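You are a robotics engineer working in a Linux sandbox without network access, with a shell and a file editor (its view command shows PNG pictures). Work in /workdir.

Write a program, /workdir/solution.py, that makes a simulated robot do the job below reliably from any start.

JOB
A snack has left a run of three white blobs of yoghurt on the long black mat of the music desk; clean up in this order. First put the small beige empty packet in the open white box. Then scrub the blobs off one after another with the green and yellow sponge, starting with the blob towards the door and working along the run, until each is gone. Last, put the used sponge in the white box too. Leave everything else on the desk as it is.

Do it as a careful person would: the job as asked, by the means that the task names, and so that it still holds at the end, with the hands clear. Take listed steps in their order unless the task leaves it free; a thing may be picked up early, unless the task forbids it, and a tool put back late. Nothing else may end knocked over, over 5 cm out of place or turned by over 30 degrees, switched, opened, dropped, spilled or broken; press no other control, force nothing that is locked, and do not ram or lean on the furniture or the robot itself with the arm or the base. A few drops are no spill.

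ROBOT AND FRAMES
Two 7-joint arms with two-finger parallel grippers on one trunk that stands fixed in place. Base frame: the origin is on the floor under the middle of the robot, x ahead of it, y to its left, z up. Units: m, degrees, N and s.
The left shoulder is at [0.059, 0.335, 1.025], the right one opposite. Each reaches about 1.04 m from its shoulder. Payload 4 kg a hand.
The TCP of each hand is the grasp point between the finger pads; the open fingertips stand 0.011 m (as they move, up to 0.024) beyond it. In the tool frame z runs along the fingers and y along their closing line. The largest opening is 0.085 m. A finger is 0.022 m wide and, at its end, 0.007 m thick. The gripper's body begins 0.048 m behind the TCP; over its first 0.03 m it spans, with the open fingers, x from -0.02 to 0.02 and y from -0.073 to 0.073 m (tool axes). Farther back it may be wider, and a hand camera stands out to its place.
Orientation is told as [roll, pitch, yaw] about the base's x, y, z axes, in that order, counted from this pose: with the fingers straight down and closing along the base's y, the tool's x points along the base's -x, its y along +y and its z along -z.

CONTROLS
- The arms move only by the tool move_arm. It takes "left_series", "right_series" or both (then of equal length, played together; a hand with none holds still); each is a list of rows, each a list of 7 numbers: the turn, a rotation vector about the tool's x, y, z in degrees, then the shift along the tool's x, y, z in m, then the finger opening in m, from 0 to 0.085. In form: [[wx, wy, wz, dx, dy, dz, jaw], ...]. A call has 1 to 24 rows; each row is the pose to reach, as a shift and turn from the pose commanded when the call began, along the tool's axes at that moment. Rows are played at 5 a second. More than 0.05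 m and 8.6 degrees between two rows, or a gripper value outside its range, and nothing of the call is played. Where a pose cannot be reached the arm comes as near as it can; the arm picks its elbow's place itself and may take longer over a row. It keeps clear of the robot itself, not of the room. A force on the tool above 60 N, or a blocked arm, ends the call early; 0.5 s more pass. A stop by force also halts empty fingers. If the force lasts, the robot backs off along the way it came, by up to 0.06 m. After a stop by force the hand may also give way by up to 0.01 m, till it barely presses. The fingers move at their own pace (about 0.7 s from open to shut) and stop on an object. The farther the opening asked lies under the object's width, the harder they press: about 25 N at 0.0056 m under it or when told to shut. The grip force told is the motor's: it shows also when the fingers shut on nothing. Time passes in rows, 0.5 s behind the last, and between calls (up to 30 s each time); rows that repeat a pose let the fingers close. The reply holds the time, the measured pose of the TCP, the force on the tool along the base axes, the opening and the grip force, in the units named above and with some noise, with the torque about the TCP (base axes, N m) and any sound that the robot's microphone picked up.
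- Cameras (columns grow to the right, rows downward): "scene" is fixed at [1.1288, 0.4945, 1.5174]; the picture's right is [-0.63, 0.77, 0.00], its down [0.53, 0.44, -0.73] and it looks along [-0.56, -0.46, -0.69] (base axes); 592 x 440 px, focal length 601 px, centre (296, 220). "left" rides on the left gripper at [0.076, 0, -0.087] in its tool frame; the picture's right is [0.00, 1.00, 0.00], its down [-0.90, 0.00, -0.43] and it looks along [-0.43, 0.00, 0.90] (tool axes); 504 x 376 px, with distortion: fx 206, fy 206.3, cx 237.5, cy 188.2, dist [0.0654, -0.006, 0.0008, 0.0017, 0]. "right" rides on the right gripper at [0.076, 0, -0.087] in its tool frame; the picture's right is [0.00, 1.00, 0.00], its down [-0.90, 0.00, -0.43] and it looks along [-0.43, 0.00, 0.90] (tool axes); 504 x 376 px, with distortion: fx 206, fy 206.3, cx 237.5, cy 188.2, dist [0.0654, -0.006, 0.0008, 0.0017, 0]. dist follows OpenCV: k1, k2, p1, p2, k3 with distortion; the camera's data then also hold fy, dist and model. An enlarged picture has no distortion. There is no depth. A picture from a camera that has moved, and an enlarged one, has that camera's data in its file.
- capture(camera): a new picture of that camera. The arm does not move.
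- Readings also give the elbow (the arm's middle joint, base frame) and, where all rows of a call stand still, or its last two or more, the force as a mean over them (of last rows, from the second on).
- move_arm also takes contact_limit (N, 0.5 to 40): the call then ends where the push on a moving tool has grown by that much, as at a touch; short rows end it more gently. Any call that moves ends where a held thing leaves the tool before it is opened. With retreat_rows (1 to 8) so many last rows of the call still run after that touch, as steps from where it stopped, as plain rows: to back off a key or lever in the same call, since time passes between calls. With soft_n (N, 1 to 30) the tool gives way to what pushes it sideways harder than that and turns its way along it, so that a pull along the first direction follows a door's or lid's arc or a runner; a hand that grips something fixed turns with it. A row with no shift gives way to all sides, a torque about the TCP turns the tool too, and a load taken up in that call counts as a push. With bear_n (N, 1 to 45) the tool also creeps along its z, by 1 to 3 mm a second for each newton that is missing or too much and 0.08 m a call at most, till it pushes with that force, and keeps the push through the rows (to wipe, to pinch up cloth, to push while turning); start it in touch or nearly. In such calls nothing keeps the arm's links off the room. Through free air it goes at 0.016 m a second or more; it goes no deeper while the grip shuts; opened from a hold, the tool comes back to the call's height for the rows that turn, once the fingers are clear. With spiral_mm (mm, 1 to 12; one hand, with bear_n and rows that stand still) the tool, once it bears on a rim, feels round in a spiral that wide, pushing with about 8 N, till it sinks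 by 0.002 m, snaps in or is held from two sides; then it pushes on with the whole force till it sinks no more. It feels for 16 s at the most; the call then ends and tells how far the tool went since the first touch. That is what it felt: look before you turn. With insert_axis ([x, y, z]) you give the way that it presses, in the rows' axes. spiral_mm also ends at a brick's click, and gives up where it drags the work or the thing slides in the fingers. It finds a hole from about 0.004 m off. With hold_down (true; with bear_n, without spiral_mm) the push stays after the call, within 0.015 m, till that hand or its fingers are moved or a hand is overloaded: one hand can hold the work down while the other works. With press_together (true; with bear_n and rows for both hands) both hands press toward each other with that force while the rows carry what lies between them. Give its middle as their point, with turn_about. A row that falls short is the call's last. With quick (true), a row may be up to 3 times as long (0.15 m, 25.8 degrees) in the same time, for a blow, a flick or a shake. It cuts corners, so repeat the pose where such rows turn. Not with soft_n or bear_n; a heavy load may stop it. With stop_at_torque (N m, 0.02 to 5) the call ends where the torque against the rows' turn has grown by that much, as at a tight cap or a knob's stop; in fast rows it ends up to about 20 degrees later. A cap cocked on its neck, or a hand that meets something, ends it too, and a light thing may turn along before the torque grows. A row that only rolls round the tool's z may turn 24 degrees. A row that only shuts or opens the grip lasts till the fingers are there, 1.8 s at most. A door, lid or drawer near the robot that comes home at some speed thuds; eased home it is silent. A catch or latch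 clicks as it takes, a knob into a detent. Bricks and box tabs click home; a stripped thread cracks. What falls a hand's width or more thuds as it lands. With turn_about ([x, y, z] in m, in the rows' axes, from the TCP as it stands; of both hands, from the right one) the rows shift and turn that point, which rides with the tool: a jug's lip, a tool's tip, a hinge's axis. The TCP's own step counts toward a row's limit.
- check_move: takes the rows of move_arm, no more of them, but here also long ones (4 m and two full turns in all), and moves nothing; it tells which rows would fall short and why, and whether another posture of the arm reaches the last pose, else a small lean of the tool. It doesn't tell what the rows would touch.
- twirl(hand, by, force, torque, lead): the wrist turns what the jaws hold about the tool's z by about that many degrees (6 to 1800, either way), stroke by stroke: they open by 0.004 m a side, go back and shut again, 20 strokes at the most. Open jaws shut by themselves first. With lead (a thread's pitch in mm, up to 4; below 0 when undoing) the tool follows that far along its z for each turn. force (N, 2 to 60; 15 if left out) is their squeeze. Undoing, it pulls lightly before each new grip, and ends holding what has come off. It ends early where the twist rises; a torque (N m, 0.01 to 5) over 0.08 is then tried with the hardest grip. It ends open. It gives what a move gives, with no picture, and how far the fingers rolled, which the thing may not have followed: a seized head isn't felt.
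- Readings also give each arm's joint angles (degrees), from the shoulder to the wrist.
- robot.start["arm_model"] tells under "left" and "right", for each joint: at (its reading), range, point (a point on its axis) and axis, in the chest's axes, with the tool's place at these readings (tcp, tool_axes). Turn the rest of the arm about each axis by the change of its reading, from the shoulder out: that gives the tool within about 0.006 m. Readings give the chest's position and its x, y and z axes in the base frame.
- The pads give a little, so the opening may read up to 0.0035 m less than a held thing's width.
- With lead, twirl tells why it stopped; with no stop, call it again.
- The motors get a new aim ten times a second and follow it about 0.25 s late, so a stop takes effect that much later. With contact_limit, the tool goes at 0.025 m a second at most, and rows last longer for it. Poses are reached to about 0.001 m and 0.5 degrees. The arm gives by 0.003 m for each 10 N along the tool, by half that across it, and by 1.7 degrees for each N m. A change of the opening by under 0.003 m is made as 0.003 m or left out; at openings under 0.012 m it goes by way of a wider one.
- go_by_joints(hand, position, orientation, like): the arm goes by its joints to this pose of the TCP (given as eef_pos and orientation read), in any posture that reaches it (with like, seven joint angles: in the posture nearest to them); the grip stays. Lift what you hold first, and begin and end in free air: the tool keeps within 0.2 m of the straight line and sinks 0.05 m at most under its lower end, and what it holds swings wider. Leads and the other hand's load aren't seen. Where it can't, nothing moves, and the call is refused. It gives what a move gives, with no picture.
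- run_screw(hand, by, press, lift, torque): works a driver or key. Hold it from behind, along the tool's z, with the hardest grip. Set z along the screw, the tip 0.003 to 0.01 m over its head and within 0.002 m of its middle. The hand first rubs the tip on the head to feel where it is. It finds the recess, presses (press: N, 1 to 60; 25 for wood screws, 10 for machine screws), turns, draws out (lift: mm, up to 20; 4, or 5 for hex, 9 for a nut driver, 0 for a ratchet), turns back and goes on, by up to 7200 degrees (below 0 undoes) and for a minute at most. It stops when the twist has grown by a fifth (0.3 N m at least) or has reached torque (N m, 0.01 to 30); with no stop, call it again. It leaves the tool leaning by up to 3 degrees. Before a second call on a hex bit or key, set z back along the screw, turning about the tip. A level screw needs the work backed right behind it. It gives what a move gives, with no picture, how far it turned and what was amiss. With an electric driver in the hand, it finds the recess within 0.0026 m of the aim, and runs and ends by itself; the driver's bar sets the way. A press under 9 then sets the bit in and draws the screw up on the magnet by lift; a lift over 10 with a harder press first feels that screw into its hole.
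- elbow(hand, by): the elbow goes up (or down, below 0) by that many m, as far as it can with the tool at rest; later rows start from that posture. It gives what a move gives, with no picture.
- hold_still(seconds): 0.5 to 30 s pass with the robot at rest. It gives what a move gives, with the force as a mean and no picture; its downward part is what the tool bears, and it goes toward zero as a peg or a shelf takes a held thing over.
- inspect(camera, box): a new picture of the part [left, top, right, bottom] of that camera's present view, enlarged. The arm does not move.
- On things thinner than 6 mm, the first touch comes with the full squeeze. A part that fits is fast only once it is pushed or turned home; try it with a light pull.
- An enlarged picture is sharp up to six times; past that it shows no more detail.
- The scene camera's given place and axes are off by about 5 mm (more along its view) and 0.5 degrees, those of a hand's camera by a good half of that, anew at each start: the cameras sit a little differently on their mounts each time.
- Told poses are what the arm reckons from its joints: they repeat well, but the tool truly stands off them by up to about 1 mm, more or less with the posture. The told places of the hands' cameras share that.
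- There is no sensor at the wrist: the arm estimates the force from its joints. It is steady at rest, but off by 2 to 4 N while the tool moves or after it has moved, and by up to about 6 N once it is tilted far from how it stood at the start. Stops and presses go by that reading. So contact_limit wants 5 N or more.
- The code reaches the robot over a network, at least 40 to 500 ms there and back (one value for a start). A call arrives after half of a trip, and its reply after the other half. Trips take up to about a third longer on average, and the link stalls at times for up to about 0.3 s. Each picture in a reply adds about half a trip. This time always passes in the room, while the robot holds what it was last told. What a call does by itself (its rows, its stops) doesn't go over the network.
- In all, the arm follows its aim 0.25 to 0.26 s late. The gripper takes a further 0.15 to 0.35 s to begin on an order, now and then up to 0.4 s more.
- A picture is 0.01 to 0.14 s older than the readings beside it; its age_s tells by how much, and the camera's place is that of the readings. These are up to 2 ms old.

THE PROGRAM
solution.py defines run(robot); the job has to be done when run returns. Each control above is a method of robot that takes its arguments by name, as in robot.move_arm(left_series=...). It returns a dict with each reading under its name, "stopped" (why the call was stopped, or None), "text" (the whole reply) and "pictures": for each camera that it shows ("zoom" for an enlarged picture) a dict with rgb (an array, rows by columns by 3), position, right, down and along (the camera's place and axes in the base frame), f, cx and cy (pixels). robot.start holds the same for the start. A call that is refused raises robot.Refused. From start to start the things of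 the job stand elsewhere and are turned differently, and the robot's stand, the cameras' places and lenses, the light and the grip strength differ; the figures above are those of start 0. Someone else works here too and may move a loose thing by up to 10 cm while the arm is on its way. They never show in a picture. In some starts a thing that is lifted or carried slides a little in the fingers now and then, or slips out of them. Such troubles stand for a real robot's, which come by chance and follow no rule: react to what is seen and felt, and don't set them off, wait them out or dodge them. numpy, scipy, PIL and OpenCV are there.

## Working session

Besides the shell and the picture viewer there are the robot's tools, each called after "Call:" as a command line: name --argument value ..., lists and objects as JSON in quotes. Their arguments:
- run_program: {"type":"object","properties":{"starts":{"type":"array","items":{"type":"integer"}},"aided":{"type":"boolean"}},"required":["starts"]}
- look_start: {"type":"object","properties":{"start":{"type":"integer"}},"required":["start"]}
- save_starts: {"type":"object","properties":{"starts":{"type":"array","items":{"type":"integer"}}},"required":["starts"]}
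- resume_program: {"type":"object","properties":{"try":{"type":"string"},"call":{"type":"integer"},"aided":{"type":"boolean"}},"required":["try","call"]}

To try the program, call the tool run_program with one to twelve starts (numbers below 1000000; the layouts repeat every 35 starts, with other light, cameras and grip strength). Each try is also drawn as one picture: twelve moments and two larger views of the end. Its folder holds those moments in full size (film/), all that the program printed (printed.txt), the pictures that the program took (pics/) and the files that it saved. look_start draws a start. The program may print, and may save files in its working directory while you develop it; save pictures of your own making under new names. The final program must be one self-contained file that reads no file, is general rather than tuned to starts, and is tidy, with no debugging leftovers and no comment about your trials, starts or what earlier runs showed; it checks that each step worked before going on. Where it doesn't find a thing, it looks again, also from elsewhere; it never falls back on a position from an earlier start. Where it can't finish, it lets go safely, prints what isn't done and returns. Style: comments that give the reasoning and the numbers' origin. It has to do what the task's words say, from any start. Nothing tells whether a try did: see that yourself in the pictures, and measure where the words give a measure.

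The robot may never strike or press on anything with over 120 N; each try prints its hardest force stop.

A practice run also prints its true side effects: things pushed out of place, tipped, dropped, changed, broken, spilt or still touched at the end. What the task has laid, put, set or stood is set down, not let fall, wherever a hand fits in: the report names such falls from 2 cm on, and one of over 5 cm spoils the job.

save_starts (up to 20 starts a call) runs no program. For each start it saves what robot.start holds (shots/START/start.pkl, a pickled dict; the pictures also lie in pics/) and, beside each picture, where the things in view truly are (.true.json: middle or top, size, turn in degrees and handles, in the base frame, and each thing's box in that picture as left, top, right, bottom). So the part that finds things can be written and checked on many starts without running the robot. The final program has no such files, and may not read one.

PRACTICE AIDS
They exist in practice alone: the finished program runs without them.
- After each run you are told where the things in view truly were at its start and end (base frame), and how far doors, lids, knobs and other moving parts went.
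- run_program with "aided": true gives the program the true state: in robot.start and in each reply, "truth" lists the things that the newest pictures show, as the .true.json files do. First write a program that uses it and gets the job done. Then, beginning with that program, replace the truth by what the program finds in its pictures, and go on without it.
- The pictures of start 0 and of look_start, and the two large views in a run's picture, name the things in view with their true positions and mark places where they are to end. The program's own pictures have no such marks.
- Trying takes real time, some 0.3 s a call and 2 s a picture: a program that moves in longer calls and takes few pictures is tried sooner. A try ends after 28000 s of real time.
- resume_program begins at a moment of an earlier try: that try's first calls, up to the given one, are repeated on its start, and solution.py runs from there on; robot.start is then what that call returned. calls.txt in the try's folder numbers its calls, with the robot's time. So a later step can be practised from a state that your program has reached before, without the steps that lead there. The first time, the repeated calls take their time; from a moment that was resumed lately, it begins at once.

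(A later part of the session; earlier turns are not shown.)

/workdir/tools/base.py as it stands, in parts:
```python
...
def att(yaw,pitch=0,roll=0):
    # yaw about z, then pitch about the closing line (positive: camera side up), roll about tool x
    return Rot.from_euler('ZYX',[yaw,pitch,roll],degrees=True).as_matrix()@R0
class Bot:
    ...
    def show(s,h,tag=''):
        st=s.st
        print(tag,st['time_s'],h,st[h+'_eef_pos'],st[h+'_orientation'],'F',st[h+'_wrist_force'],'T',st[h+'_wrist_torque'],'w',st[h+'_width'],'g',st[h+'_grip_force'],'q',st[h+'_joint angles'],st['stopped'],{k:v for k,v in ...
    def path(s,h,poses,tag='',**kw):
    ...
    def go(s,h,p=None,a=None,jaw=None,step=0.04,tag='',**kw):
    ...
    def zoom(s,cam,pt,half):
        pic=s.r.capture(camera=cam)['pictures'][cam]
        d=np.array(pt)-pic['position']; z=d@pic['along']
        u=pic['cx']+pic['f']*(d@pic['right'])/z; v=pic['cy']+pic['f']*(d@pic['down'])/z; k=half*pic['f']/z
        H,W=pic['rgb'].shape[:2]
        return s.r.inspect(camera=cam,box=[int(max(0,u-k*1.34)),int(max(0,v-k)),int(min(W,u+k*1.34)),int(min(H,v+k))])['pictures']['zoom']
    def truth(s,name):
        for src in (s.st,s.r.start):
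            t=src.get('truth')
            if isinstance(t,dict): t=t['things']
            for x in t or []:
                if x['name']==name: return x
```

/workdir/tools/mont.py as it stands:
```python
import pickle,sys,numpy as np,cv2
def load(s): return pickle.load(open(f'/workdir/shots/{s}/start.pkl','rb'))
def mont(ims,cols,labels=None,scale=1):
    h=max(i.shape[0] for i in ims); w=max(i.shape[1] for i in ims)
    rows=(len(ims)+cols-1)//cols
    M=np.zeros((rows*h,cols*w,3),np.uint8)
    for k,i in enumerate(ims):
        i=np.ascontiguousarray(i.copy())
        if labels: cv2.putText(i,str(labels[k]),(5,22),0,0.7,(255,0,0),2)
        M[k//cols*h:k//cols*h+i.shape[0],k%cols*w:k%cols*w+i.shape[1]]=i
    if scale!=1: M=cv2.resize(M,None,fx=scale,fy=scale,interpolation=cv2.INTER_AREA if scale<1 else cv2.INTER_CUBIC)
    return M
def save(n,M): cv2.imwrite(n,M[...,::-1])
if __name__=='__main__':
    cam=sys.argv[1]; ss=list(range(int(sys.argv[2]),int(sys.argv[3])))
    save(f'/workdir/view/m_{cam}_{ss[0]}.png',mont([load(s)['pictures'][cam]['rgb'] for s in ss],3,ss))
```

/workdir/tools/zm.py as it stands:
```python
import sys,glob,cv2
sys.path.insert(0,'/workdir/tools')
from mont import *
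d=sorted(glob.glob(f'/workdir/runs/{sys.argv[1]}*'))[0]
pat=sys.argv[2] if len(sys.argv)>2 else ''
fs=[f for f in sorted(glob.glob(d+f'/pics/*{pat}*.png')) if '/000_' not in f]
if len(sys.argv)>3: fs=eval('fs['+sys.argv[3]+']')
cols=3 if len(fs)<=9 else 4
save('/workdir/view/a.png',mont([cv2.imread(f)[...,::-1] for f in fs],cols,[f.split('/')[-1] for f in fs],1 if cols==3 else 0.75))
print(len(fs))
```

View /workdir/view/b.png

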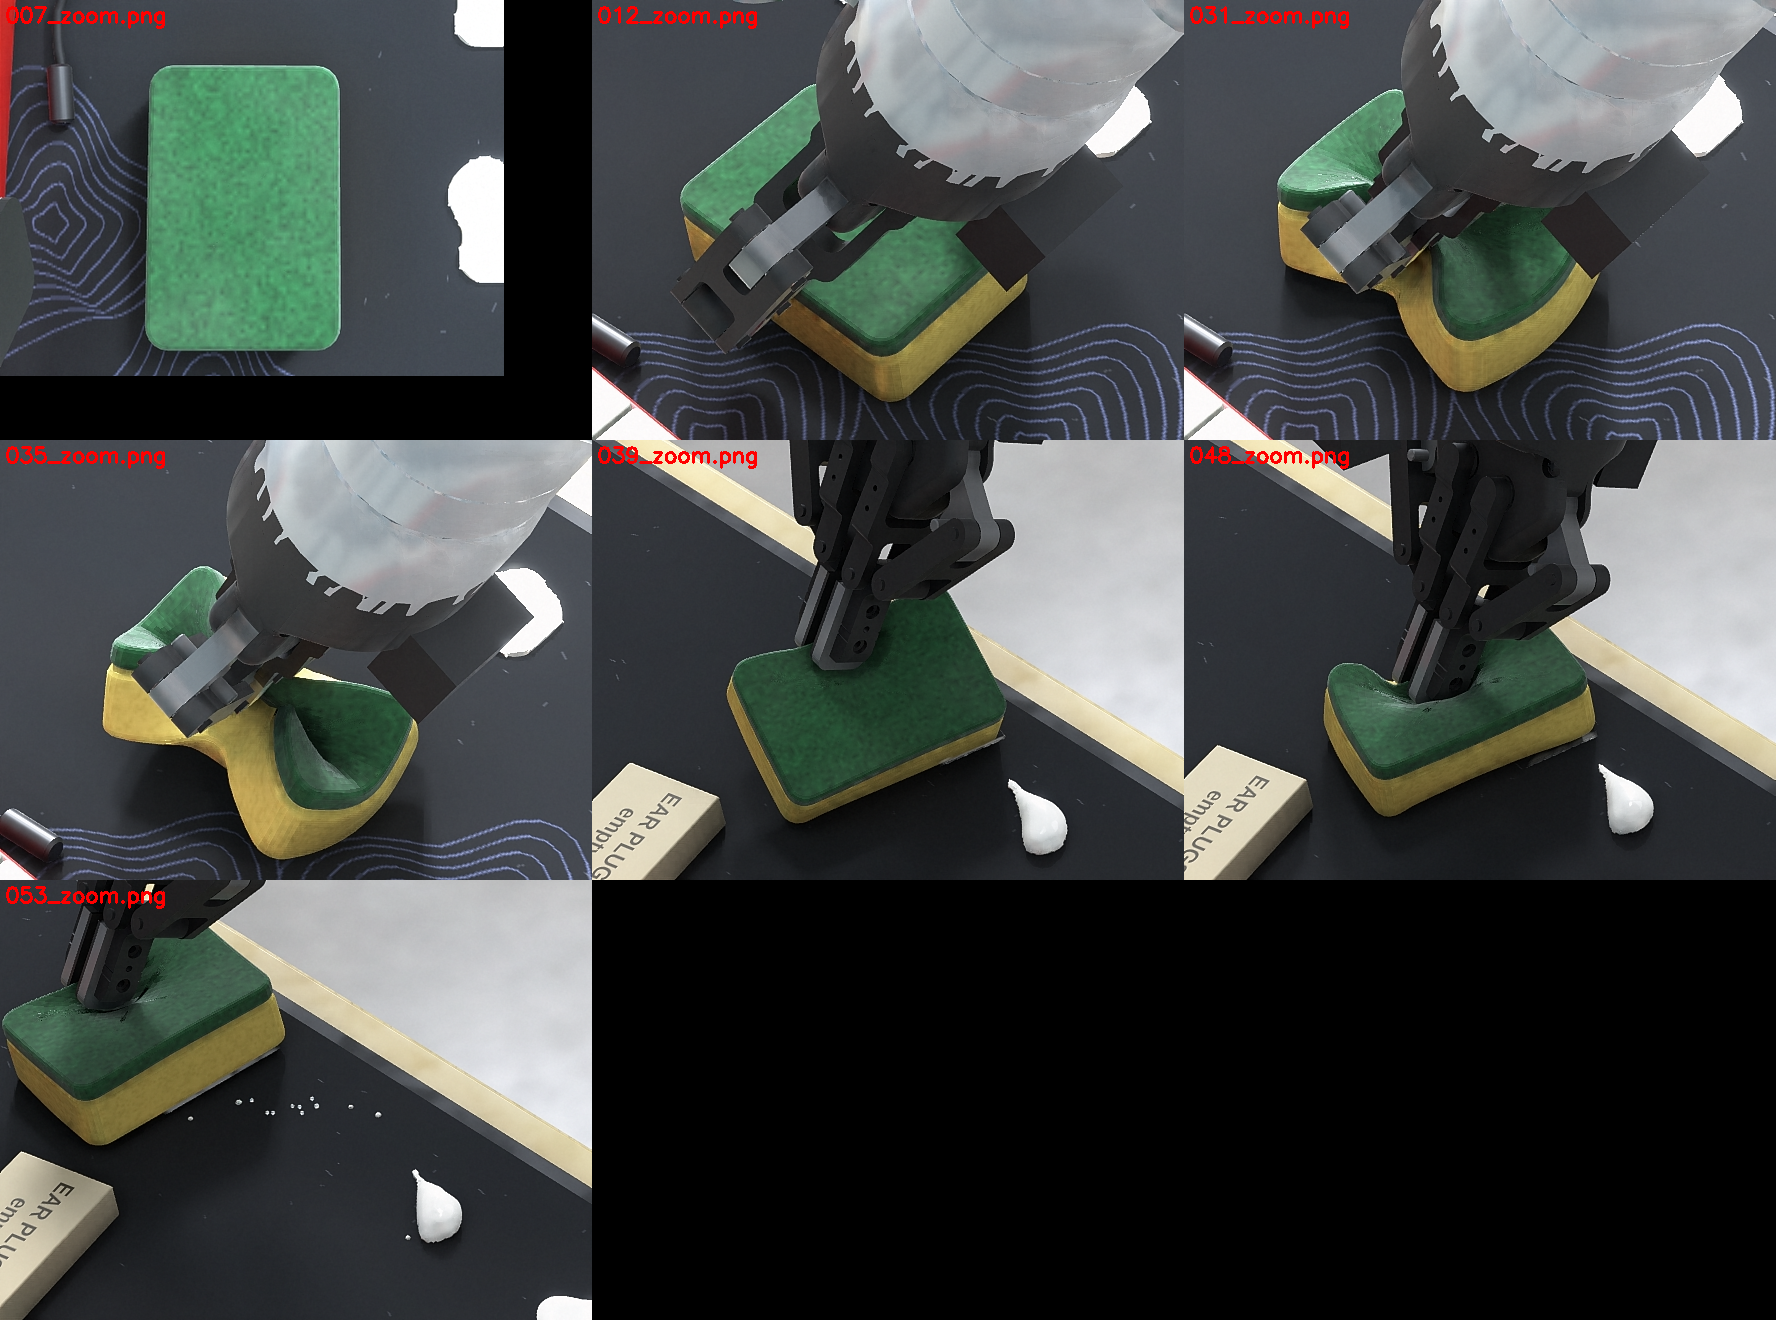

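View /workdir/view/a.png

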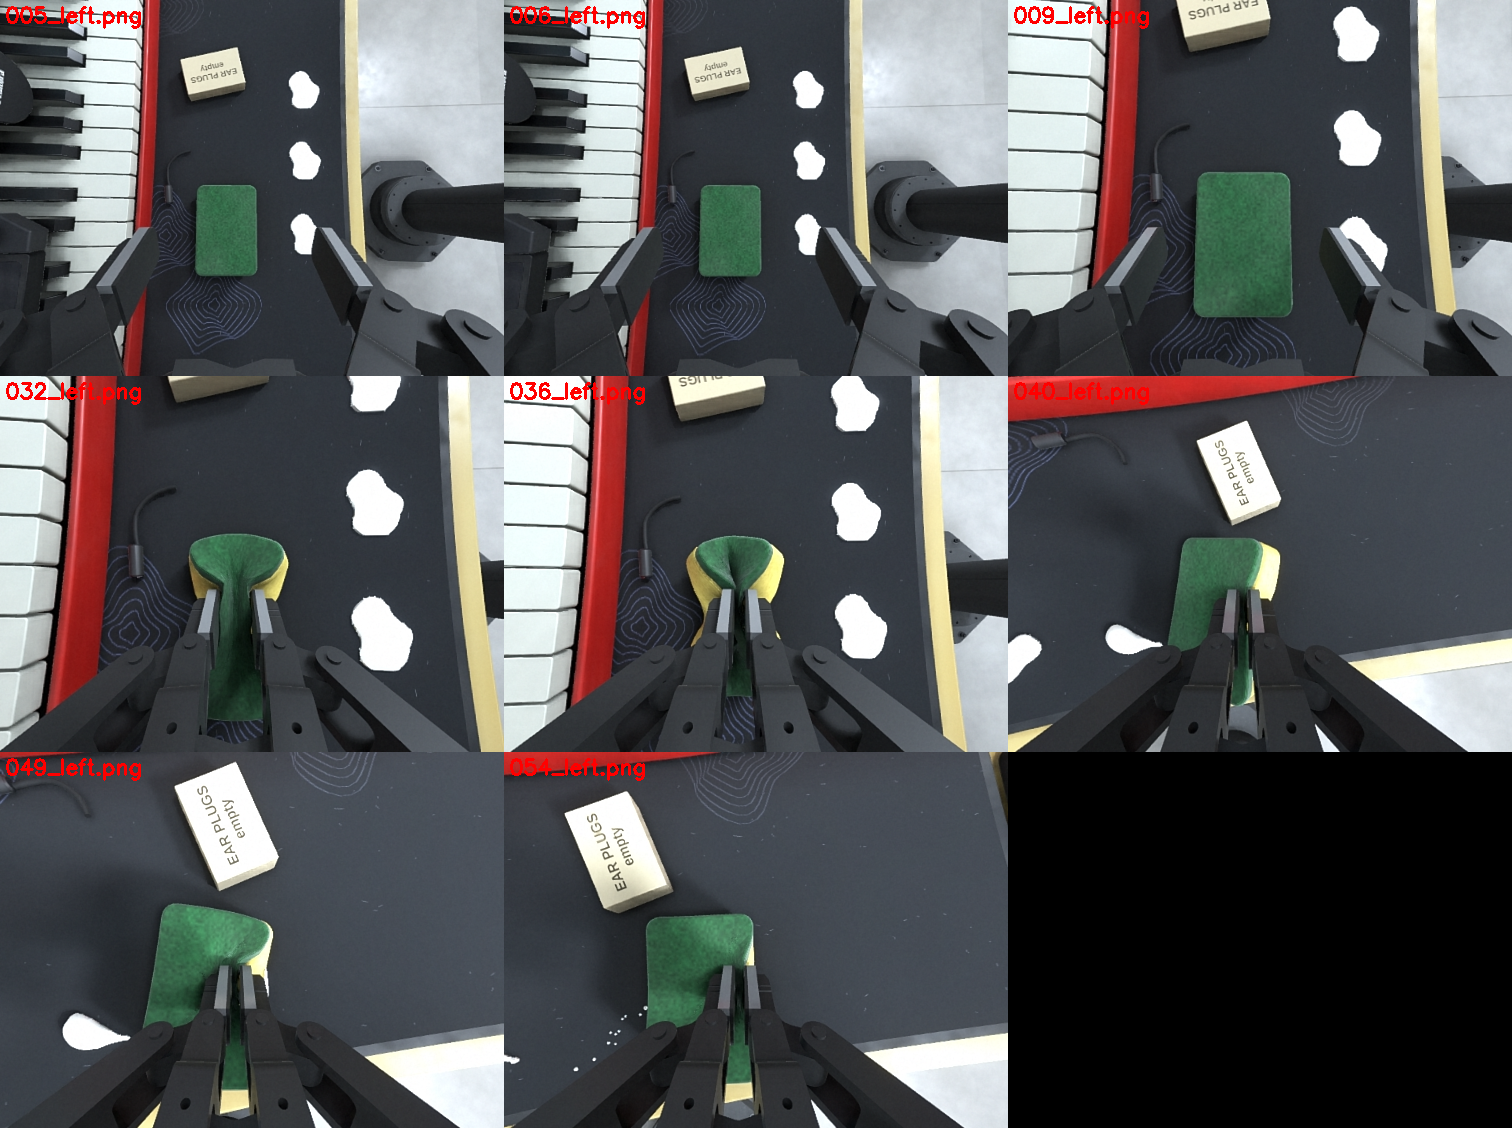

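```bash
cd /workdir; cat > /tmp/exp.py <<'E'
def run(robot):
    b=Bot(robot); h='left'
    b.go('right',[0.5,-0.35,1.0],[-90,55,0]); b.go('right',[0.67,-0.36,0.85])
    S=np.array(b.truth('sponge')['centre'])
    b.go(h,[0.62,0.1,0.98],[90,30,0])
    b.go(h,[S[0],S[1],0.82],[90,30,0])
    b.go(h,[S[0],S[1],0.785],[90,30,0],step=0.01)
    b.go(h,jaw=0.04); b.st=robot.hold_still(seconds=0.5); b.show(h,'grip')
    b.go(h,[S[0],S[1],0.825],step=0.01)
    print(b.truth('sponge'))
    robot.capture(camera=h); b.zoom('right',S+[0,0,0.03],0.06)
    B=np.array([0.67,-0.16,0.753])
    b.go(h,[B[0],B[1],0.825],[180,30,0])
    b.zoom('right',B+[0,0,0.03],0.07); robot.capture(camera=h)
    b.go(h,[B[0],B[1],0.795],step=0.01)
    for z in np.arange(0.792,0.775,-0.002):
        b.go(h,[B[0],B[1],z]); b.st=robot.hold_still(seconds=0.5); b.show(h,f'z {z:.3f}')
        if b.st[h+'_wrist_force'][2]>7: break
    b.zoom('right',B+[0,0,0.02],0.07)
    b.go(h,[B[0],B[1],0.825],step=0.01)
    b.go(h,[B[0],B[1]+0.08,0.84])
    b.zoom('right',B+[0,0,0.0],0.05)
    for rep in range(3):
        b.go(h,[B[0],B[1],0.825]);b.go(h,[B[0],B[1],z],step=0.01)
        P=[([B[0]+0.012*np.sin(k*np.pi/4),B[1],z],b.a[h],0.04) for k in range(1,17)]
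        b.path(h,P,'scrub'); b.zoom('right',B+[0,0,0.02],0.07)
        b.go(h,[B[0],B[1],0.825],step=0.01)
        b.go(h,[B[0],B[1]+0.08,0.84])
        b.zoom('right',B+[0,0,0.0],0.05)
        print(b.truth('sponge'))
    robot.capture(camera=h)
E
cat tools/base.py /tmp/exp.py > solution.py
```

```text
(no output)
```

Call:
run_program --starts '[0]' --aided true

```text
start 0: the program ran to its end; ended at 69 s after 62 calls; force stops 0; side effects: sponge is still touched; picture: runs/007_start0/film.png
truly, at the start (base frame, m): empty packet middle [0.783, -0.176, 0.761], turned 13.0 degrees; storage box middle [0.719, 0.316, 0.778], turned 142.0 degrees; sponge middle [0.765, 0.01, 0.769]; cooler power button middle [0.363, 0.439, 0.76], slid to -0.0 (shut 0.0, open 0.001); cooler speed button middle [0.331, 0.468, 0.76], slid to -0.0 (shut 0.0, open 0.001); desk mat middle [0.744, -0.006, 0.751], turned -90.0 degrees; cooler cool button middle [0.3, 0.498, 0.76], slid to -0.0 (shut 0.0, open 0.001)
truly, at the end (base frame, m): empty packet middle [0.783, -0.176, 0.761], turned 13.0 degrees; storage box middle [0.719, 0.316, 0.778], turned 142.0 degrees; sponge middle [0.673, -0.08, 0.816]; desk mat middle [0.744, -0.006, 0.751], turned -90.0 degrees; phone middle [0.741, -0.494, 0.755], turned -91.0 degrees; short adapter cable middle [0.826, -0.051, 0.757], turned -90.0 degrees; guitar pick middle [0.838, -0.435, 0.753], turned -60.0 degrees; highest e piano key middle [0.914, -0.364, 0.794], turned to -0.0 degrees (shut 0.0, open 3.0); medium g piano key middle [0.917, -0.081, 0.793], turned to -0.0 degrees (shut 0.0, open 3.0); highest d piano key middle [0.915, -0.339, 0.794], turned to -0.0 degrees (shut 0.0, open 3.0); medium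 a piano key middle [0.917, -0.106, 0.793], turned to -0.0 degrees (shut 0.0, open 3.0); medium f piano key middle [0.918, -0.057, 0.793], turned to -0.0 degrees (shut 0.0, open 3.0); highest c piano key middle [0.915, -0.313, 0.794], turned to -0.0 degrees (shut 0.0, open 3.0); medium b piano key middle [0.917, -0.131, 0.793], turned to -0.0 degrees (shut 0.0, open 3.0); medium e piano key middle [0.919, -0.038, 0.793], turned to -0.0 degrees (shut 0.0, open 3.0); high b piano key middle [0.914, -0.294, 0.794], turned to -0.0 degrees (shut 0.0, open 3.0)
truly, parts that move: cooler power button slides from 0 (shut) to 1 (open) mm: -0 at the start, -0 to -0 on the way, -0 at the end; cooler speed button slides from 0 (shut) to 1 (open) mm: -0 at the start, -0 to -0 on the way, -0 at the end; cooler cool button slides from 0 (shut) to 1 (open) mm: -0 at the start, -0 to -0 on the way, -0 at the end; highest f piano key turns from 0 (shut) to 3 (open) degrees: -0 at the start, -0 to -0 on the way, -0 at the end; highest e piano key turns from 0 (shut) to 3 (open) degrees: -0 at the start, -0 to -0 on the way, -0 at the end; highest d piano key turns from 0 (shut) to 3 (open) degrees: -0 at the start, -0 to -0 on the way, -0 at the end; highest g piano key turns from 0 (shut) to 3 (open) degrees: -0 at the start, -0 to -0 on the way, -0 at the end; highest c piano key turns from 0 (shut) to 3 (open) degrees: -0 at the start, -0 to -0 on the way, -0 at the end
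79.8] F [-0.6, -0.8, 0.7] T [-0.04, 0.1, -0.25] w 0.0416 g 5.6 q [61.0, 67.2, 40.1, 50.6, -18.7, 47.3, -39.9] None {}
 49.0 left [0.6699, -0.08, 0.8396] [0.1, 30.4, -179.8] F [-1.2, -1.5, 2.1] T [0.11, 0.15, 0.07] w 0.0416 g 5.0 q [59.2, 58.2, 37.6, 67.9, -18.0, 37.2, -31.7] None {}
{'name': 'sponge', 'centre': [0.672, -0.08, 0.816], 'corners': [[0.716, -0.112, 0.805], [0.714, -0.048, 0.802], [0.629, -0.049, 0.803], [0.63, -0.113, 0.804]], 'top_z': 0.835}
 50.4 left [0.6701, -0.1591, 0.8244] [0.0, 30.4, -179.8] F [0.1, -1.2, 1.9] T [-0.02, 0.32, 0.13] w 0.0416 g 5.6 q [61.1, 67.1, 41.0, 50.1, -19.5, 48.1, -39.5] None {}
 52.0 left [0.6709, -0.1611, 0.7875] [0.3, 30.7, -179.8] F [-0.9, -1.5, 7.1] T [0.29, 0.09, 0.14] w 0.0423 g 7.2 q [61.1, 70.0, 40.2, 51.1, -19.8, 44.2, -40.4] None {}
scrub 55.8 left [0.6697, -0.1606, 0.7843] [0.1, 30.8, 180.0] F [-1.9, -1.9, 10.1] T [0.09, 0.07, 0.15] w 0.042 g 8.1 q [61.1, 70.0, 39.7, 51.6, -19.1, 43.5, -40.6] None {}
 57.5 left [0.6693, -0.1582, 0.8194] [0.1, 30.3, -179.6] F [-0.2, -1.7, 2.1] T [0.17, 0.23, -0.05] w 0.0413 g 5.8 q [60.8, 67.1, 39.8, 50.5, -18.3, 47.4, -40.2] None {}
 58.9 left [0.6699, -0.0807, 0.8406] [0.2, 30.3, -179.6] F [-0.9, -1.4, 1.8] T [0.08, 0.18, 0.02] w 0.0413 g 4.9 q [59.6, 58.5, 38.8, 67.5, -19.5, 37.9, -31.0] None {}
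{'name': 'sponge', 'centre': [0.672, -0.081, 0.817], 'corners': [[0.716, -0.113, 0.806], [0.714, -0.049, 0.803], [0.629, -0.051, 0.804], [0.63, -0.114, 0.805]], 'top_z': 0.836}
 60.2 left [0.671, -0.1604, 0.8251] [0.0, 30.4, -179.7] F [-1.0, -1.6, 1.6] T [0.05, 0.08, -0.12] w 0.0413 g 5.3 q [60.8, 67.3, 40.7, 49.2, -18.9, 48.8, -40.1] None {}
 61.8 left [0.6707, -0.1617, 0.7874] [0.3, 30.7, -179.6] F [-1.1, 0.4, 8.7] T [-0.12, 0.34, 0.16] w 0.0423 g 7.1 q [61.0, 70.0, 39.9, 50.8, -19.4, 44.4, -40.8] None {}
scrub 65.6 left [0.67, -0.1607, 0.784] [0.1, 30.7, -179.9] F [-3.5, -1.2, 9.8] T [0.1, -0.04, 0.08] w 0.042 g 8.6 q [60.9, 70.0, 39.3, 51.1, -18.6, 43.9, -41.0] None {}
 67.9 left [0.6693, -0.1592, 0.8197] [-0.2, 30.2, -180.0] F [0.6, -1.4, 0.5] T [-0.04, 0.26, -0.08] w 0.0413 g 5.7 q [61.0, 67.5, 40.8, 49.9, -19.4, 48.2, -39.5] None {}
 69.0 left [0.6705, -0.0802, 0.8394] [0.0, 30.2, -179.9] F [-1.6, -1.3, 1.3] T [0.03, -0.07, 0.04] w 0.0413 g 5.2 q [59.2, 58.4, 38.1, 67.3, -18.7, 38.0, -31.1] None {}
{'name': 'sponge', 'centre': [0.673, -0.08, 0.816], 'corners': [[0.716, -0.112, 0.805], [0.715, -0.048, 0.802], [0.63, -0.05, 0.803], [0.63, -0.113, 0.804]], 'top_z': 0.835}
```

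```bash
cd /workdir; cut -c1-170 runs/007_start0/printed.txt ; python3 tools/zm.py 007 zoom
```

```text
 4.6 right [0.4997, -0.3503, 1.0001] [-0.3, 55.0, -90.1] F [-2.1, 2.3, 1.5] T [-0.57, 0.13, -0.23] w 0.0851 g 0.1 q [-51.3, 43.1, -33.8, 85.4, -28.1, 81.4, 121.2] None {}
 7.1 right [0.6705, -0.3607, 0.8506] [-0.3, 54.8, -90.0] F [-3.5, 3.6, 1.9] T [-0.71, -0.04, -0.3] w 0.0851 g 0.1 q [-34.3, 72.7, -28.9, 46.7, -23.1, 85.6, 116.0] None {}
 11.1 left [0.6203, 0.0996, 0.9805] [0.1, 29.7, 90.1] F [-0.1, -2.5, 1.5] T [0.41, 0.13, 0.17] w 0.0851 g 0.0 q [-3.8, 41.7, -22.8, 68.5, -15.3, 66.0, 82.7] None {}
 13.0 left [0.7648, 0.0094, 0.8204] [0.0, 29.9, 89.9] F [0.1, -2.3, 1.0] T [0.49, 0.13, 0.16] w 0.0851 g 0.1 q [11.0, 78.6, -18.2, 16.4, -11.4, 78.4, 78.2] None {}
 14.4 left [0.7644, 0.0098, 0.7845] [0.0, 29.9, 90.0] F [-0.3, -1.8, 1.4] T [0.46, 0.0, 0.31] w 0.0851 g 0.1 q [10.6, 80.3, -18.3, 19.2, -11.5, 74.3, 79.8] None {}
 16.5 left [0.7661, 0.0104, 0.7889] [0.1, 30.1, 90.3] F [-1.6, -0.8, 4.3] T [0.41, 0.04, 0.27] w 0.0427 g 7.0 q [10.6, 80.5, -18.3, 18.2, -11.6, 75.1, 79.4] None {}
grip 17.5 left [0.7662, 0.0103, 0.789] [0.0, 30.1, 90.3] F [-1.6, -0.9, 4.6] T [0.42, 0.03, 0.27] w 0.0416 g 7.2 q [10.6, 80.5, -18.3, 18.1, -11.6, 75.1, 79.4] None {}
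 19.6 left [0.7637, 0.0096, 0.8209] [0.3, 29.9, 89.9] F [-1.4, -1.1, 0.3] T [0.22, -0.04, 0.13] w 0.0413 g 5.1 q [11.0, 78.7, -18.2, 16.2, -11.4, 78.8, 78.1] None {}
{'name': 'sponge', 'centre': [0.764, 0.007, 0.798], 'corners': [[0.796, -0.035, 0.786], [0.796, 0.05, 0.785], [0.732, 0.051, 0.785], [0.732, -0.035, 0.786]], 'top_z': 0.8
 23.6 left [0.6709, -0.1614, 0.8253] [0.2, 30.5, -179.8] F [0.2, -2.9, 1.7] T [0.23, 0.33, 0.09] w 0.0413 g 5.5 q [61.1, 67.3, 41.4, 49.5, -20.0, 48.5, -39.4] None {}
 25.0 left [0.6707, -0.1606, 0.7948] [0.2, 30.4, -179.8] F [-0.5, -0.9, 1.5] T [0.1, 0.02, 0.0] w 0.0413 g 5.3 q [61.1, 69.5, 40.7, 50.6, -20.2, 45.5, -39.9] None {}
 25.8 left [0.6704, -0.1611, 0.7926] [0.2, 30.5, -179.8] F [-0.9, -1.8, 4.5] T [0.23, 0.07, 0.19] w 0.0416 g 6.1 q [61.1, 69.7, 40.7, 50.6, -20.2, 45.3, -40.0] None {}
z 0.792 26.9 left [0.6703, -0.1609, 0.7922] [0.1, 30.4, -179.8] F [-0.7, -1.9, 4.6] T [0.23, 0.06, 0.18] w 0.0416 g 6.2 q [61.1, 69.7, 40.6, 50.6, -20.3, 45.3, -40.0] Non
 27.6 left [0.6703, -0.1608, 0.7914] [0.2, 30.5, -179.8] F [-2.0, -1.8, 4.3] T [0.17, -0.13, 0.18] w 0.0416 g 6.6 q [61.1, 69.8, 40.6, 50.6, -20.3, 45.1, -40.0] None {}
z 0.790 28.7 left [0.6703, -0.1608, 0.7912] [0.1, 30.5, -179.8] F [-1.9, -1.8, 4.4] T [0.14, -0.16, 0.17] w 0.0416 g 6.6 q [61.1, 69.8, 40.6, 50.6, -20.3, 45.1, -40.0] No
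 29.5 left [0.6706, -0.1613, 0.7902] [0.2, 30.5, -179.8] F [-1.5, -0.9, 4.9] T [0.07, -0.1, 0.16] w 0.0416 g 6.4 q [61.1, 69.9, 40.6, 50.7, -20.3, 45.0, -40.1] None {}
z 0.788 30.6 left [0.6706, -0.1612, 0.79] [0.2, 30.5, -179.8] F [-1.5, -0.9, 5.0] T [0.05, -0.1, 0.15] w 0.0416 g 6.8 q [61.1, 69.9, 40.6, 50.7, -20.3, 45.0, -40.1] None 
 31.3 left [0.6711, -0.1608, 0.7887] [0.2, 30.6, -179.8] F [-0.9, -0.7, 5.8] T [0.01, 0.02, 0.16] w 0.042 g 7.1 q [61.1, 70.0, 40.6, 50.7, -20.3, 44.8, -40.1] None {}
z 0.786 32.4 left [0.6709, -0.161, 0.7889] [0.2, 30.6, -179.8] F [-0.6, -0.8, 5.5] T [0.07, 0.04, 0.19] w 0.042 g 7.1 q [61.1, 70.0, 40.6, 50.8, -20.3, 44.7, -40.1] None 
 33.2 left [0.671, -0.1616, 0.7875] [0.2, 30.6, -179.8] F [-1.3, -0.7, 6.3] T [0.13, -0.03, 0.21] w 0.042 g 7.6 q [61.1, 70.2, 40.6, 50.6, -20.3, 44.7, -40.2] None {}
z 0.784 34.4 left [0.671, -0.1616, 0.7873] [0.2, 30.6, -179.8] F [-1.1, -0.9, 6.4] T [0.14, -0.01, 0.19] w 0.042 g 6.5 q [61.1, 70.2, 40.6, 50.6, -20.3, 44.7, -40.2] None
 35.2 left [0.6706, -0.1616, 0.7866] [0.3, 30.7, -179.8] F [-1.1, -1.9, 7.6] T [0.24, 0.03, 0.28] w 0.042 g 7.5 q [61.2, 70.2, 40.6, 50.8, -20.3, 44.4, -40.2] None {}
z 0.782 36.2 left [0.6705, -0.1616, 0.7864] [0.2, 30.7, -179.8] F [-1.0, -2.0, 7.6] T [0.25, 0.03, 0.29] w 0.042 g 8.1 q [61.2, 70.2, 40.6, 50.8, -20.3, 44.4, -40.2] None
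 37.9 left [0.6701, -0.1593, 0.8204] [0.1, 30.4, -179.8] F [-1.0, -1.2, 1.7] T [0.02, 0.01, -0.03] w 0.0413 g 4.8 q [61.0, 67.3, 40.7, 50.4, -19.4, 47.6, -39.5] None {}
 39.0 left [0.6697, -0.0793, 0.8402] [0.3, 30.4, -179.8] F [-1.5, -1.2, -0.3] T [0.06, -0.09, 0.09] w 0.0413 g 5.3 q [59.2, 58.1, 37.9, 68.1, -18.7, 37.1, -31.0] None {}
 40.5 left [0.6699, -0.1596, 0.8249] [0.1, 30.4, -179.8] F [-1.2, -1.5, 0.9] T [0.09, 0.06, -0.08] w 0.0413 g 5.6 q [60.7, 66.9, 39.9, 49.9, -18.2, 48.1, -40.1] None {}
 42.1 left [0.6713, -0.1609, 0.7879] [0.3, 30.7, -179.8] F [-2.3, -1.1, 6.7] T [0.15, -0.19, 0.02] w 0.042 g 7.5 q [60.7, 69.8, 39.2, 50.9, -18.6, 44.1, -41.0] None {}
scrub 45.9 left [0.6698, -0.161, 0.784] [0.3, 30.6, -179.8] F [-2.7, -0.3, 11.9] T [-0.06, 0.01, -0.12] w 0.042 g 9.2 q [61.1, 70.1, 40.0, 51.3, -19.7, 43.9, -40.5] None 
 47.7 left [0.669, -0.1593, 0.8192] [0.1, 30.4, -179.8] F [-0.6, -0.8, 0.7] T [-0.04, 0.1, -0.25] w 0.0416 g 5.6 q [61.0, 67.2, 40.1, 50.6, -18.7, 47.3, -39.9] None {}
 49.0 left [0.6699, -0.08, 0.8396] [0.1, 30.4, -179.8] F [-1.2, -1.5, 2.1] T [0.11, 0.15, 0.07] w 0.0416 g 5.0 q [59.2, 58.2, 37.6, 67.9, -18.0, 37.2, -31.7] None {}
{'name': 'sponge', 'centre': [0.672, -0.08, 0.816], 'corners': [[0.716, -0.112, 0.805], [0.714, -0.048, 0.802], [0.629, -0.049, 0.803], [0.63, -0.113, 0.804]], 'top_z': 0
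 50.4 left [0.6701, -0.1591, 0.8244] [0.0, 30.4, -179.8] F [0.1, -1.2, 1.9] T [-0.02, 0.32, 0.13] w 0.0416 g 5.6 q [61.1, 67.1, 41.0, 50.1, -19.5, 48.1, -39.5] None {}
 52.0 left [0.6709, -0.1611, 0.7875] [0.3, 30.7, -179.8] F [-0.9, -1.5, 7.1] T [0.29, 0.09, 0.14] w 0.0423 g 7.2 q [61.1, 70.0, 40.2, 51.1, -19.8, 44.2, -40.4] None {}
scrub 55.8 left [0.6697, -0.1606, 0.7843] [0.1, 30.8, 180.0] F [-1.9, -1.9, 10.1] T [0.09, 0.07, 0.15] w 0.042 g 8.1 q [61.1, 70.0, 39.7, 51.6, -19.1, 43.5, -40.6] None {
 57.5 left [0.6693, -0.1582, 0.8194] [0.1, 30.3, -179.6] F [-0.2, -1.7, 2.1] T [0.17, 0.23, -0.05] w 0.0413 g 5.8 q [60.8, 67.1, 39.8, 50.5, -18.3, 47.4, -40.2] None {}
 58.9 left [0.6699, -0.0807, 0.8406] [0.2, 30.3, -179.6] F [-0.9, -1.4, 1.8] T [0.08, 0.18, 0.02] w 0.0413 g 4.9 q [59.6, 58.5, 38.8, 67.5, -19.5, 37.9, -31.0] None {}
{'name': 'sponge', 'centre': [0.672, -0.081, 0.817], 'corners': [[0.716, -0.113, 0.806], [0.714, -0.049, 0.803], [0.629, -0.051, 0.804], [0.63, -0.114, 0.805]], 'top_z': 
 60.2 left [0.671, -0.1604, 0.8251] [0.0, 30.4, -179.7] F [-1.0, -1.6, 1.6] T [0.05, 0.08, -0.12] w 0.0413 g 5.3 q [60.8, 67.3, 40.7, 49.2, -18.9, 48.8, -40.1] None {}
 61.8 left [0.6707, -0.1617, 0.7874] [0.3, 30.7, -179.6] F [-1.1, 0.4, 8.7] T [-0.12, 0.34, 0.16] w 0.0423 g 7.1 q [61.0, 70.0, 39.9, 50.8, -19.4, 44.4, -40.8] None {}
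scrub 65.6 left [0.67, -0.1607, 0.784] [0.1, 30.7, -179.9] F [-3.5, -1.2, 9.8] T [0.1, -0.04, 0.08] w 0.042 g 8.6 q [60.9, 70.0, 39.3, 51.1, -18.6, 43.9, -41.0] None {}
 67.9 left [0.6693, -0.1592, 0.8197] [-0.2, 30.2, -180.0] F [0.6, -1.4, 0.5] T [-0.04, 0.26, -0.08] w 0.0413 g 5.7 q [61.0, 67.5, 40.8, 49.9, -19.4, 48.2, -39.5] None {}
 69.0 left [0.6705, -0.0802, 0.8394] [0.0, 30.2, -179.9] F [-1.6, -1.3, 1.3] T [0.03, -0.07, 0.04] w 0.0413 g 5.2 q [59.2, 58.4, 38.1, 67.3, -18.7, 38.0, -31.1] None {}
{'name': 'sponge', 'centre': [0.673, -0.08, 0.816], 'corners': [[0.716, -0.112, 0.805], [0.715, -0.048, 0.802], [0.63, -0.05, 0.803], [0.63, -0.113, 0.804]], 'top_z': 0.8
10
```

View /workdir/view/a.png

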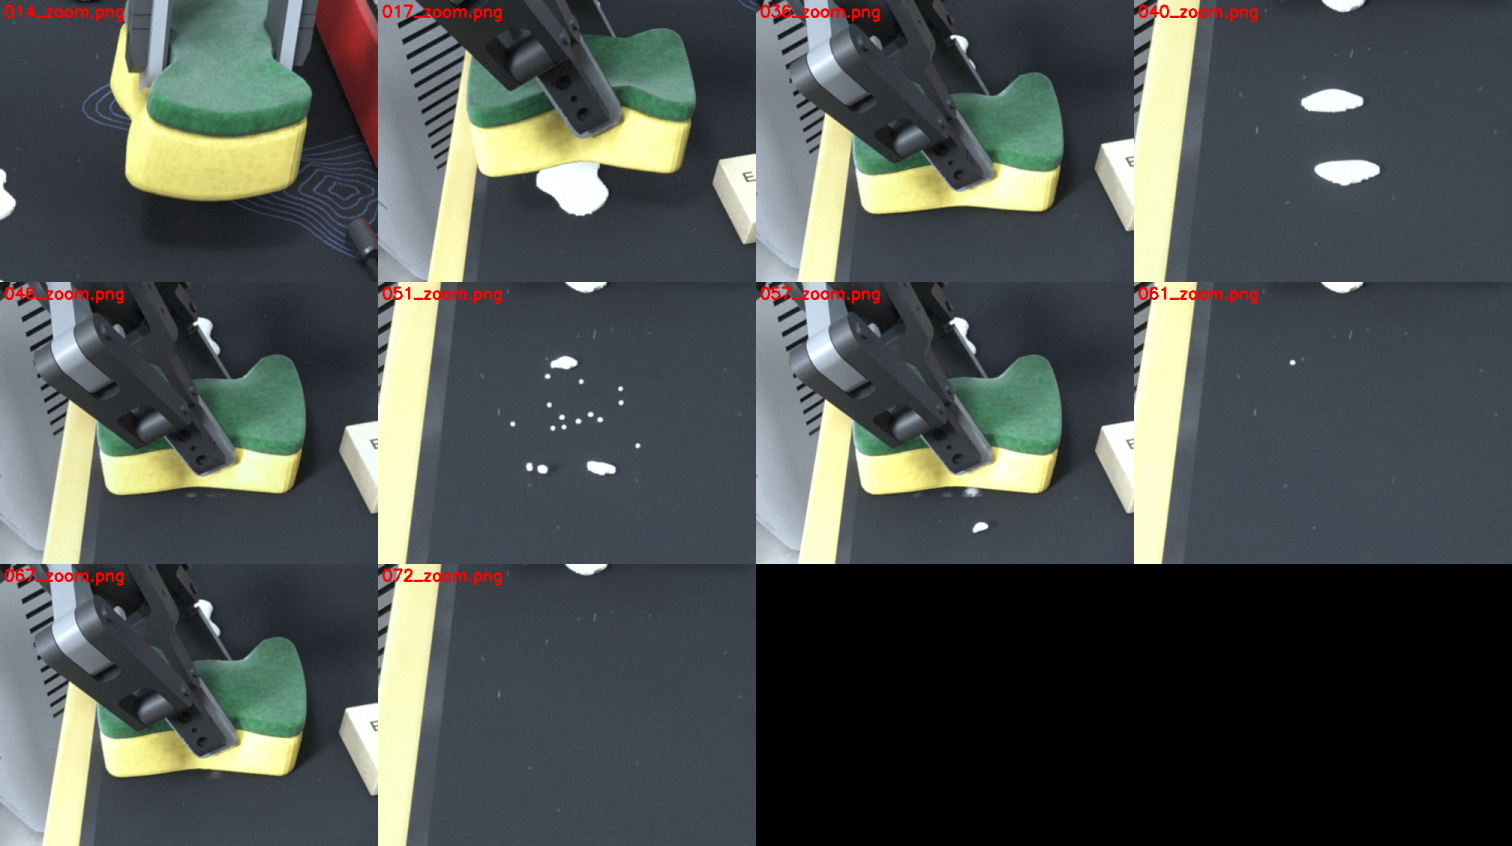

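```bash
cd /workdir; cat > /tmp/exp.py <<'E'
def short(b,n):
    t=b.truth(n); print(n,{k:v for k,v in t.items() if k in('centre','yaw','tilt','corners','foot_top_z')}); return t
def boxtest(b,robot):
    h='left'; t=short(b,'storage box'); C=np.array(t['centre']); u=np.array([np.cos(np.radians(t['yaw'])),np.sin(np.radians(t['yaw'])),0])
    yaw=t['yaw']+90
    b.go(h,[0.6,0.3,1.0],[yaw,25,0]); b.go(h,[C[0]-0.02,C[1],0.9]); robot.capture(camera=h); b.zoom(h,C,0.11)
    b.go(h,[C[0],C[1],0.85],[yaw,0,0],jaw=0.05); b.go(h,[C[0],C[1],0.79])
    b.go(h,[C[0],C[1],0.765],contact_limit=5,tag='floor'); z0=b.st[h+'_eef_pos'][2]
    for k,dz in enumerate((0.004,0.008,0.015,0.025)):
        s=1 if k%2==0 else -1
        b.go(h,[C[0],C[1],z0+dz]); b.go(h,np.array([C[0],C[1],z0+dz])+s*0.04*u,step=0.005,tag=f'push {dz}')
        b.st={**b.st,'truth':robot.capture(camera=h)['truth']}; t=short(b,'storage box'); C2=np.array(t['centre'])
        print('dz',dz,'gap',(np.array(b.st[h+'_eef_pos'])-C2)@u); C=C2
    b.go(h,[C[0],C[1],0.9]); b.go(h,[0.5,0.3,1.0])
    h='right'; t=short(b,'empty packet'); P=np.array(t['centre']); yaw=t['yaw']-90
    b.go(h,[0.6,-0.25,0.98],[yaw,25,0]); b.go(h,[P[0]-0.02,P[1],0.87]); robot.capture(camera=h); b.zoom(h,P,0.06)
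    b.go(h,[P[0]-0.005,P[1],0.80]); b.go(h,[P[0]-0.005,P[1],0.776],step=0.01)
    for j in (0.074,0.07,0.067,0.064):
        b.go(h,jaw=j); b.go(h,jaw=j,tag=f'jaw {j}')
    b.go(h,[P[0],P[1],0.81],step=0.01); b.st={**b.st,'truth':robot.capture(camera=h)['truth']}; short(b,'empty packet')
    b.go(h,[P[0],P[1],0.77],step=0.01,contact_limit=5); b.go(h,jaw=0.085); b.go(h,[P[0],P[1],0.85]); b.st={**b.st,'truth':robot.capture(camera=h)['truth']}; short(b,'empty packet')
def scrubtest(b,robot,S,a,pats):
    h='left'; off=S-[0.765,0.01,0.769]
    b.go('right',[0.5,-0.35,1.0],[-90,55,0]); b.go('right',np.array([0.67,-0.36,0.85])+off)
    b.go(h,[0.62,0.1,0.98],a)
    z=att(*a)[:,2]; tip=np.array([S[0],S[1],0.766]); G=tip-0.0225*z
    b.go(h,G+[0,0,0.045],jaw=0.08)
    b.go(h,G,step=0.01)
    b.go(h,jaw=0.04)
    b.go(h,G+[0,0,0.04],step=0.015)
    robot.capture(camera=h); b.zoom('right',S+[0,0,0.03],0.06); 
    for i,pat in enumerate(pats):
        B=np.array([0.67,-0.16+0.09*i,0.753])+off
        a2=[140,a[1],0]; R=att(*a2); z=R[:,2]; f=np.array([z[0],z[1],0]); f/=np.linalg.norm(f); s=np.cross([0,0,1],f)
        G=np.array([B[0],B[1],0.7625])-0.0225*z
        b.go(h,G+[0,0,0.04],a2); short(b,'sponge')
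        if i==0: robot.capture(camera=h)
        P=[(G+f*x+s*y+[0,0,w],a2,0.04) for x,y,w in pat]
        b.path(h,P,'scrub')
        if i==0: b.zoom('right',B+[0,0,0.02],0.07)
        b.go(h,G+[0,0.06,0.06],step=0.02) if False else (b.path(h,[(G+[0,0,0.02],a2,.04),(G+[0,0,0.045],a2,.04),(G+[0,0.04,0.06],a2,.04)]))
        b.zoom('right',B,0.06)
def run(robot):
    b=Bot(robot); S=np.array(b.truth('sponge')['centre'])
    if S[0]<0.8: return boxtest(b,robot)
    dn=[(0,0,0.025),(0,0,0.012)]
    k=np.arange(1,23)
    circ=dn+[(0.014*np.cos(i*np.pi/3),0.014*np.sin(i*np.pi/3),0) for i in k]
    spiral=dn+[((0.006+0.0006*i)*np.cos(i*np.pi/3),(0.006+0.0006*i)*np.sin(i*np.pi/3),max(0,0.010-0.001*i)) for i in k]
    strokes=dn+[(0.025*np.sin(i*np.pi/2),0.012*np.sin(i*np.pi/10),max(0,0.008-0.002*i)) for i in k]
    side=dn+[(0.008*np.sin(i*np.pi/10),0.02*np.sin(i*np.pi/2),max(0,0.008-0.002*i)) for i in k]
    light=dn+[(0.014*np.cos(i*np.pi/3),0.014*np.sin(i*np.pi/3),0.007) for i in k]
    ell=dn+[(0.022*np.cos(i*np.pi/3),0.012*np.sin(i*np.pi/3),max(0,0.008-0.002*i)) for i in k]
    if S[1]>0: scrubtest(b,robot,S,[90,30,-11],[circ,spiral,strokes])
    else: scrubtest(b,robot,S,[110,35,0],[side,light,ell])
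E
cat tools/base.py /tmp/exp.py > solution.py; python3 -c "
import sys; sys.path.insert(0,'tools')
from base import *
print(att(90,30,-11)[:,2],att(90,30,11)[:,2],att(110,35,0)[:,2])"
```

```text
[ 0.190809   -0.49081359 -0.85011408] [-0.190809   -0.49081359 -0.85011408] [ 0.19617469 -0.53898554 -0.81915204]
```

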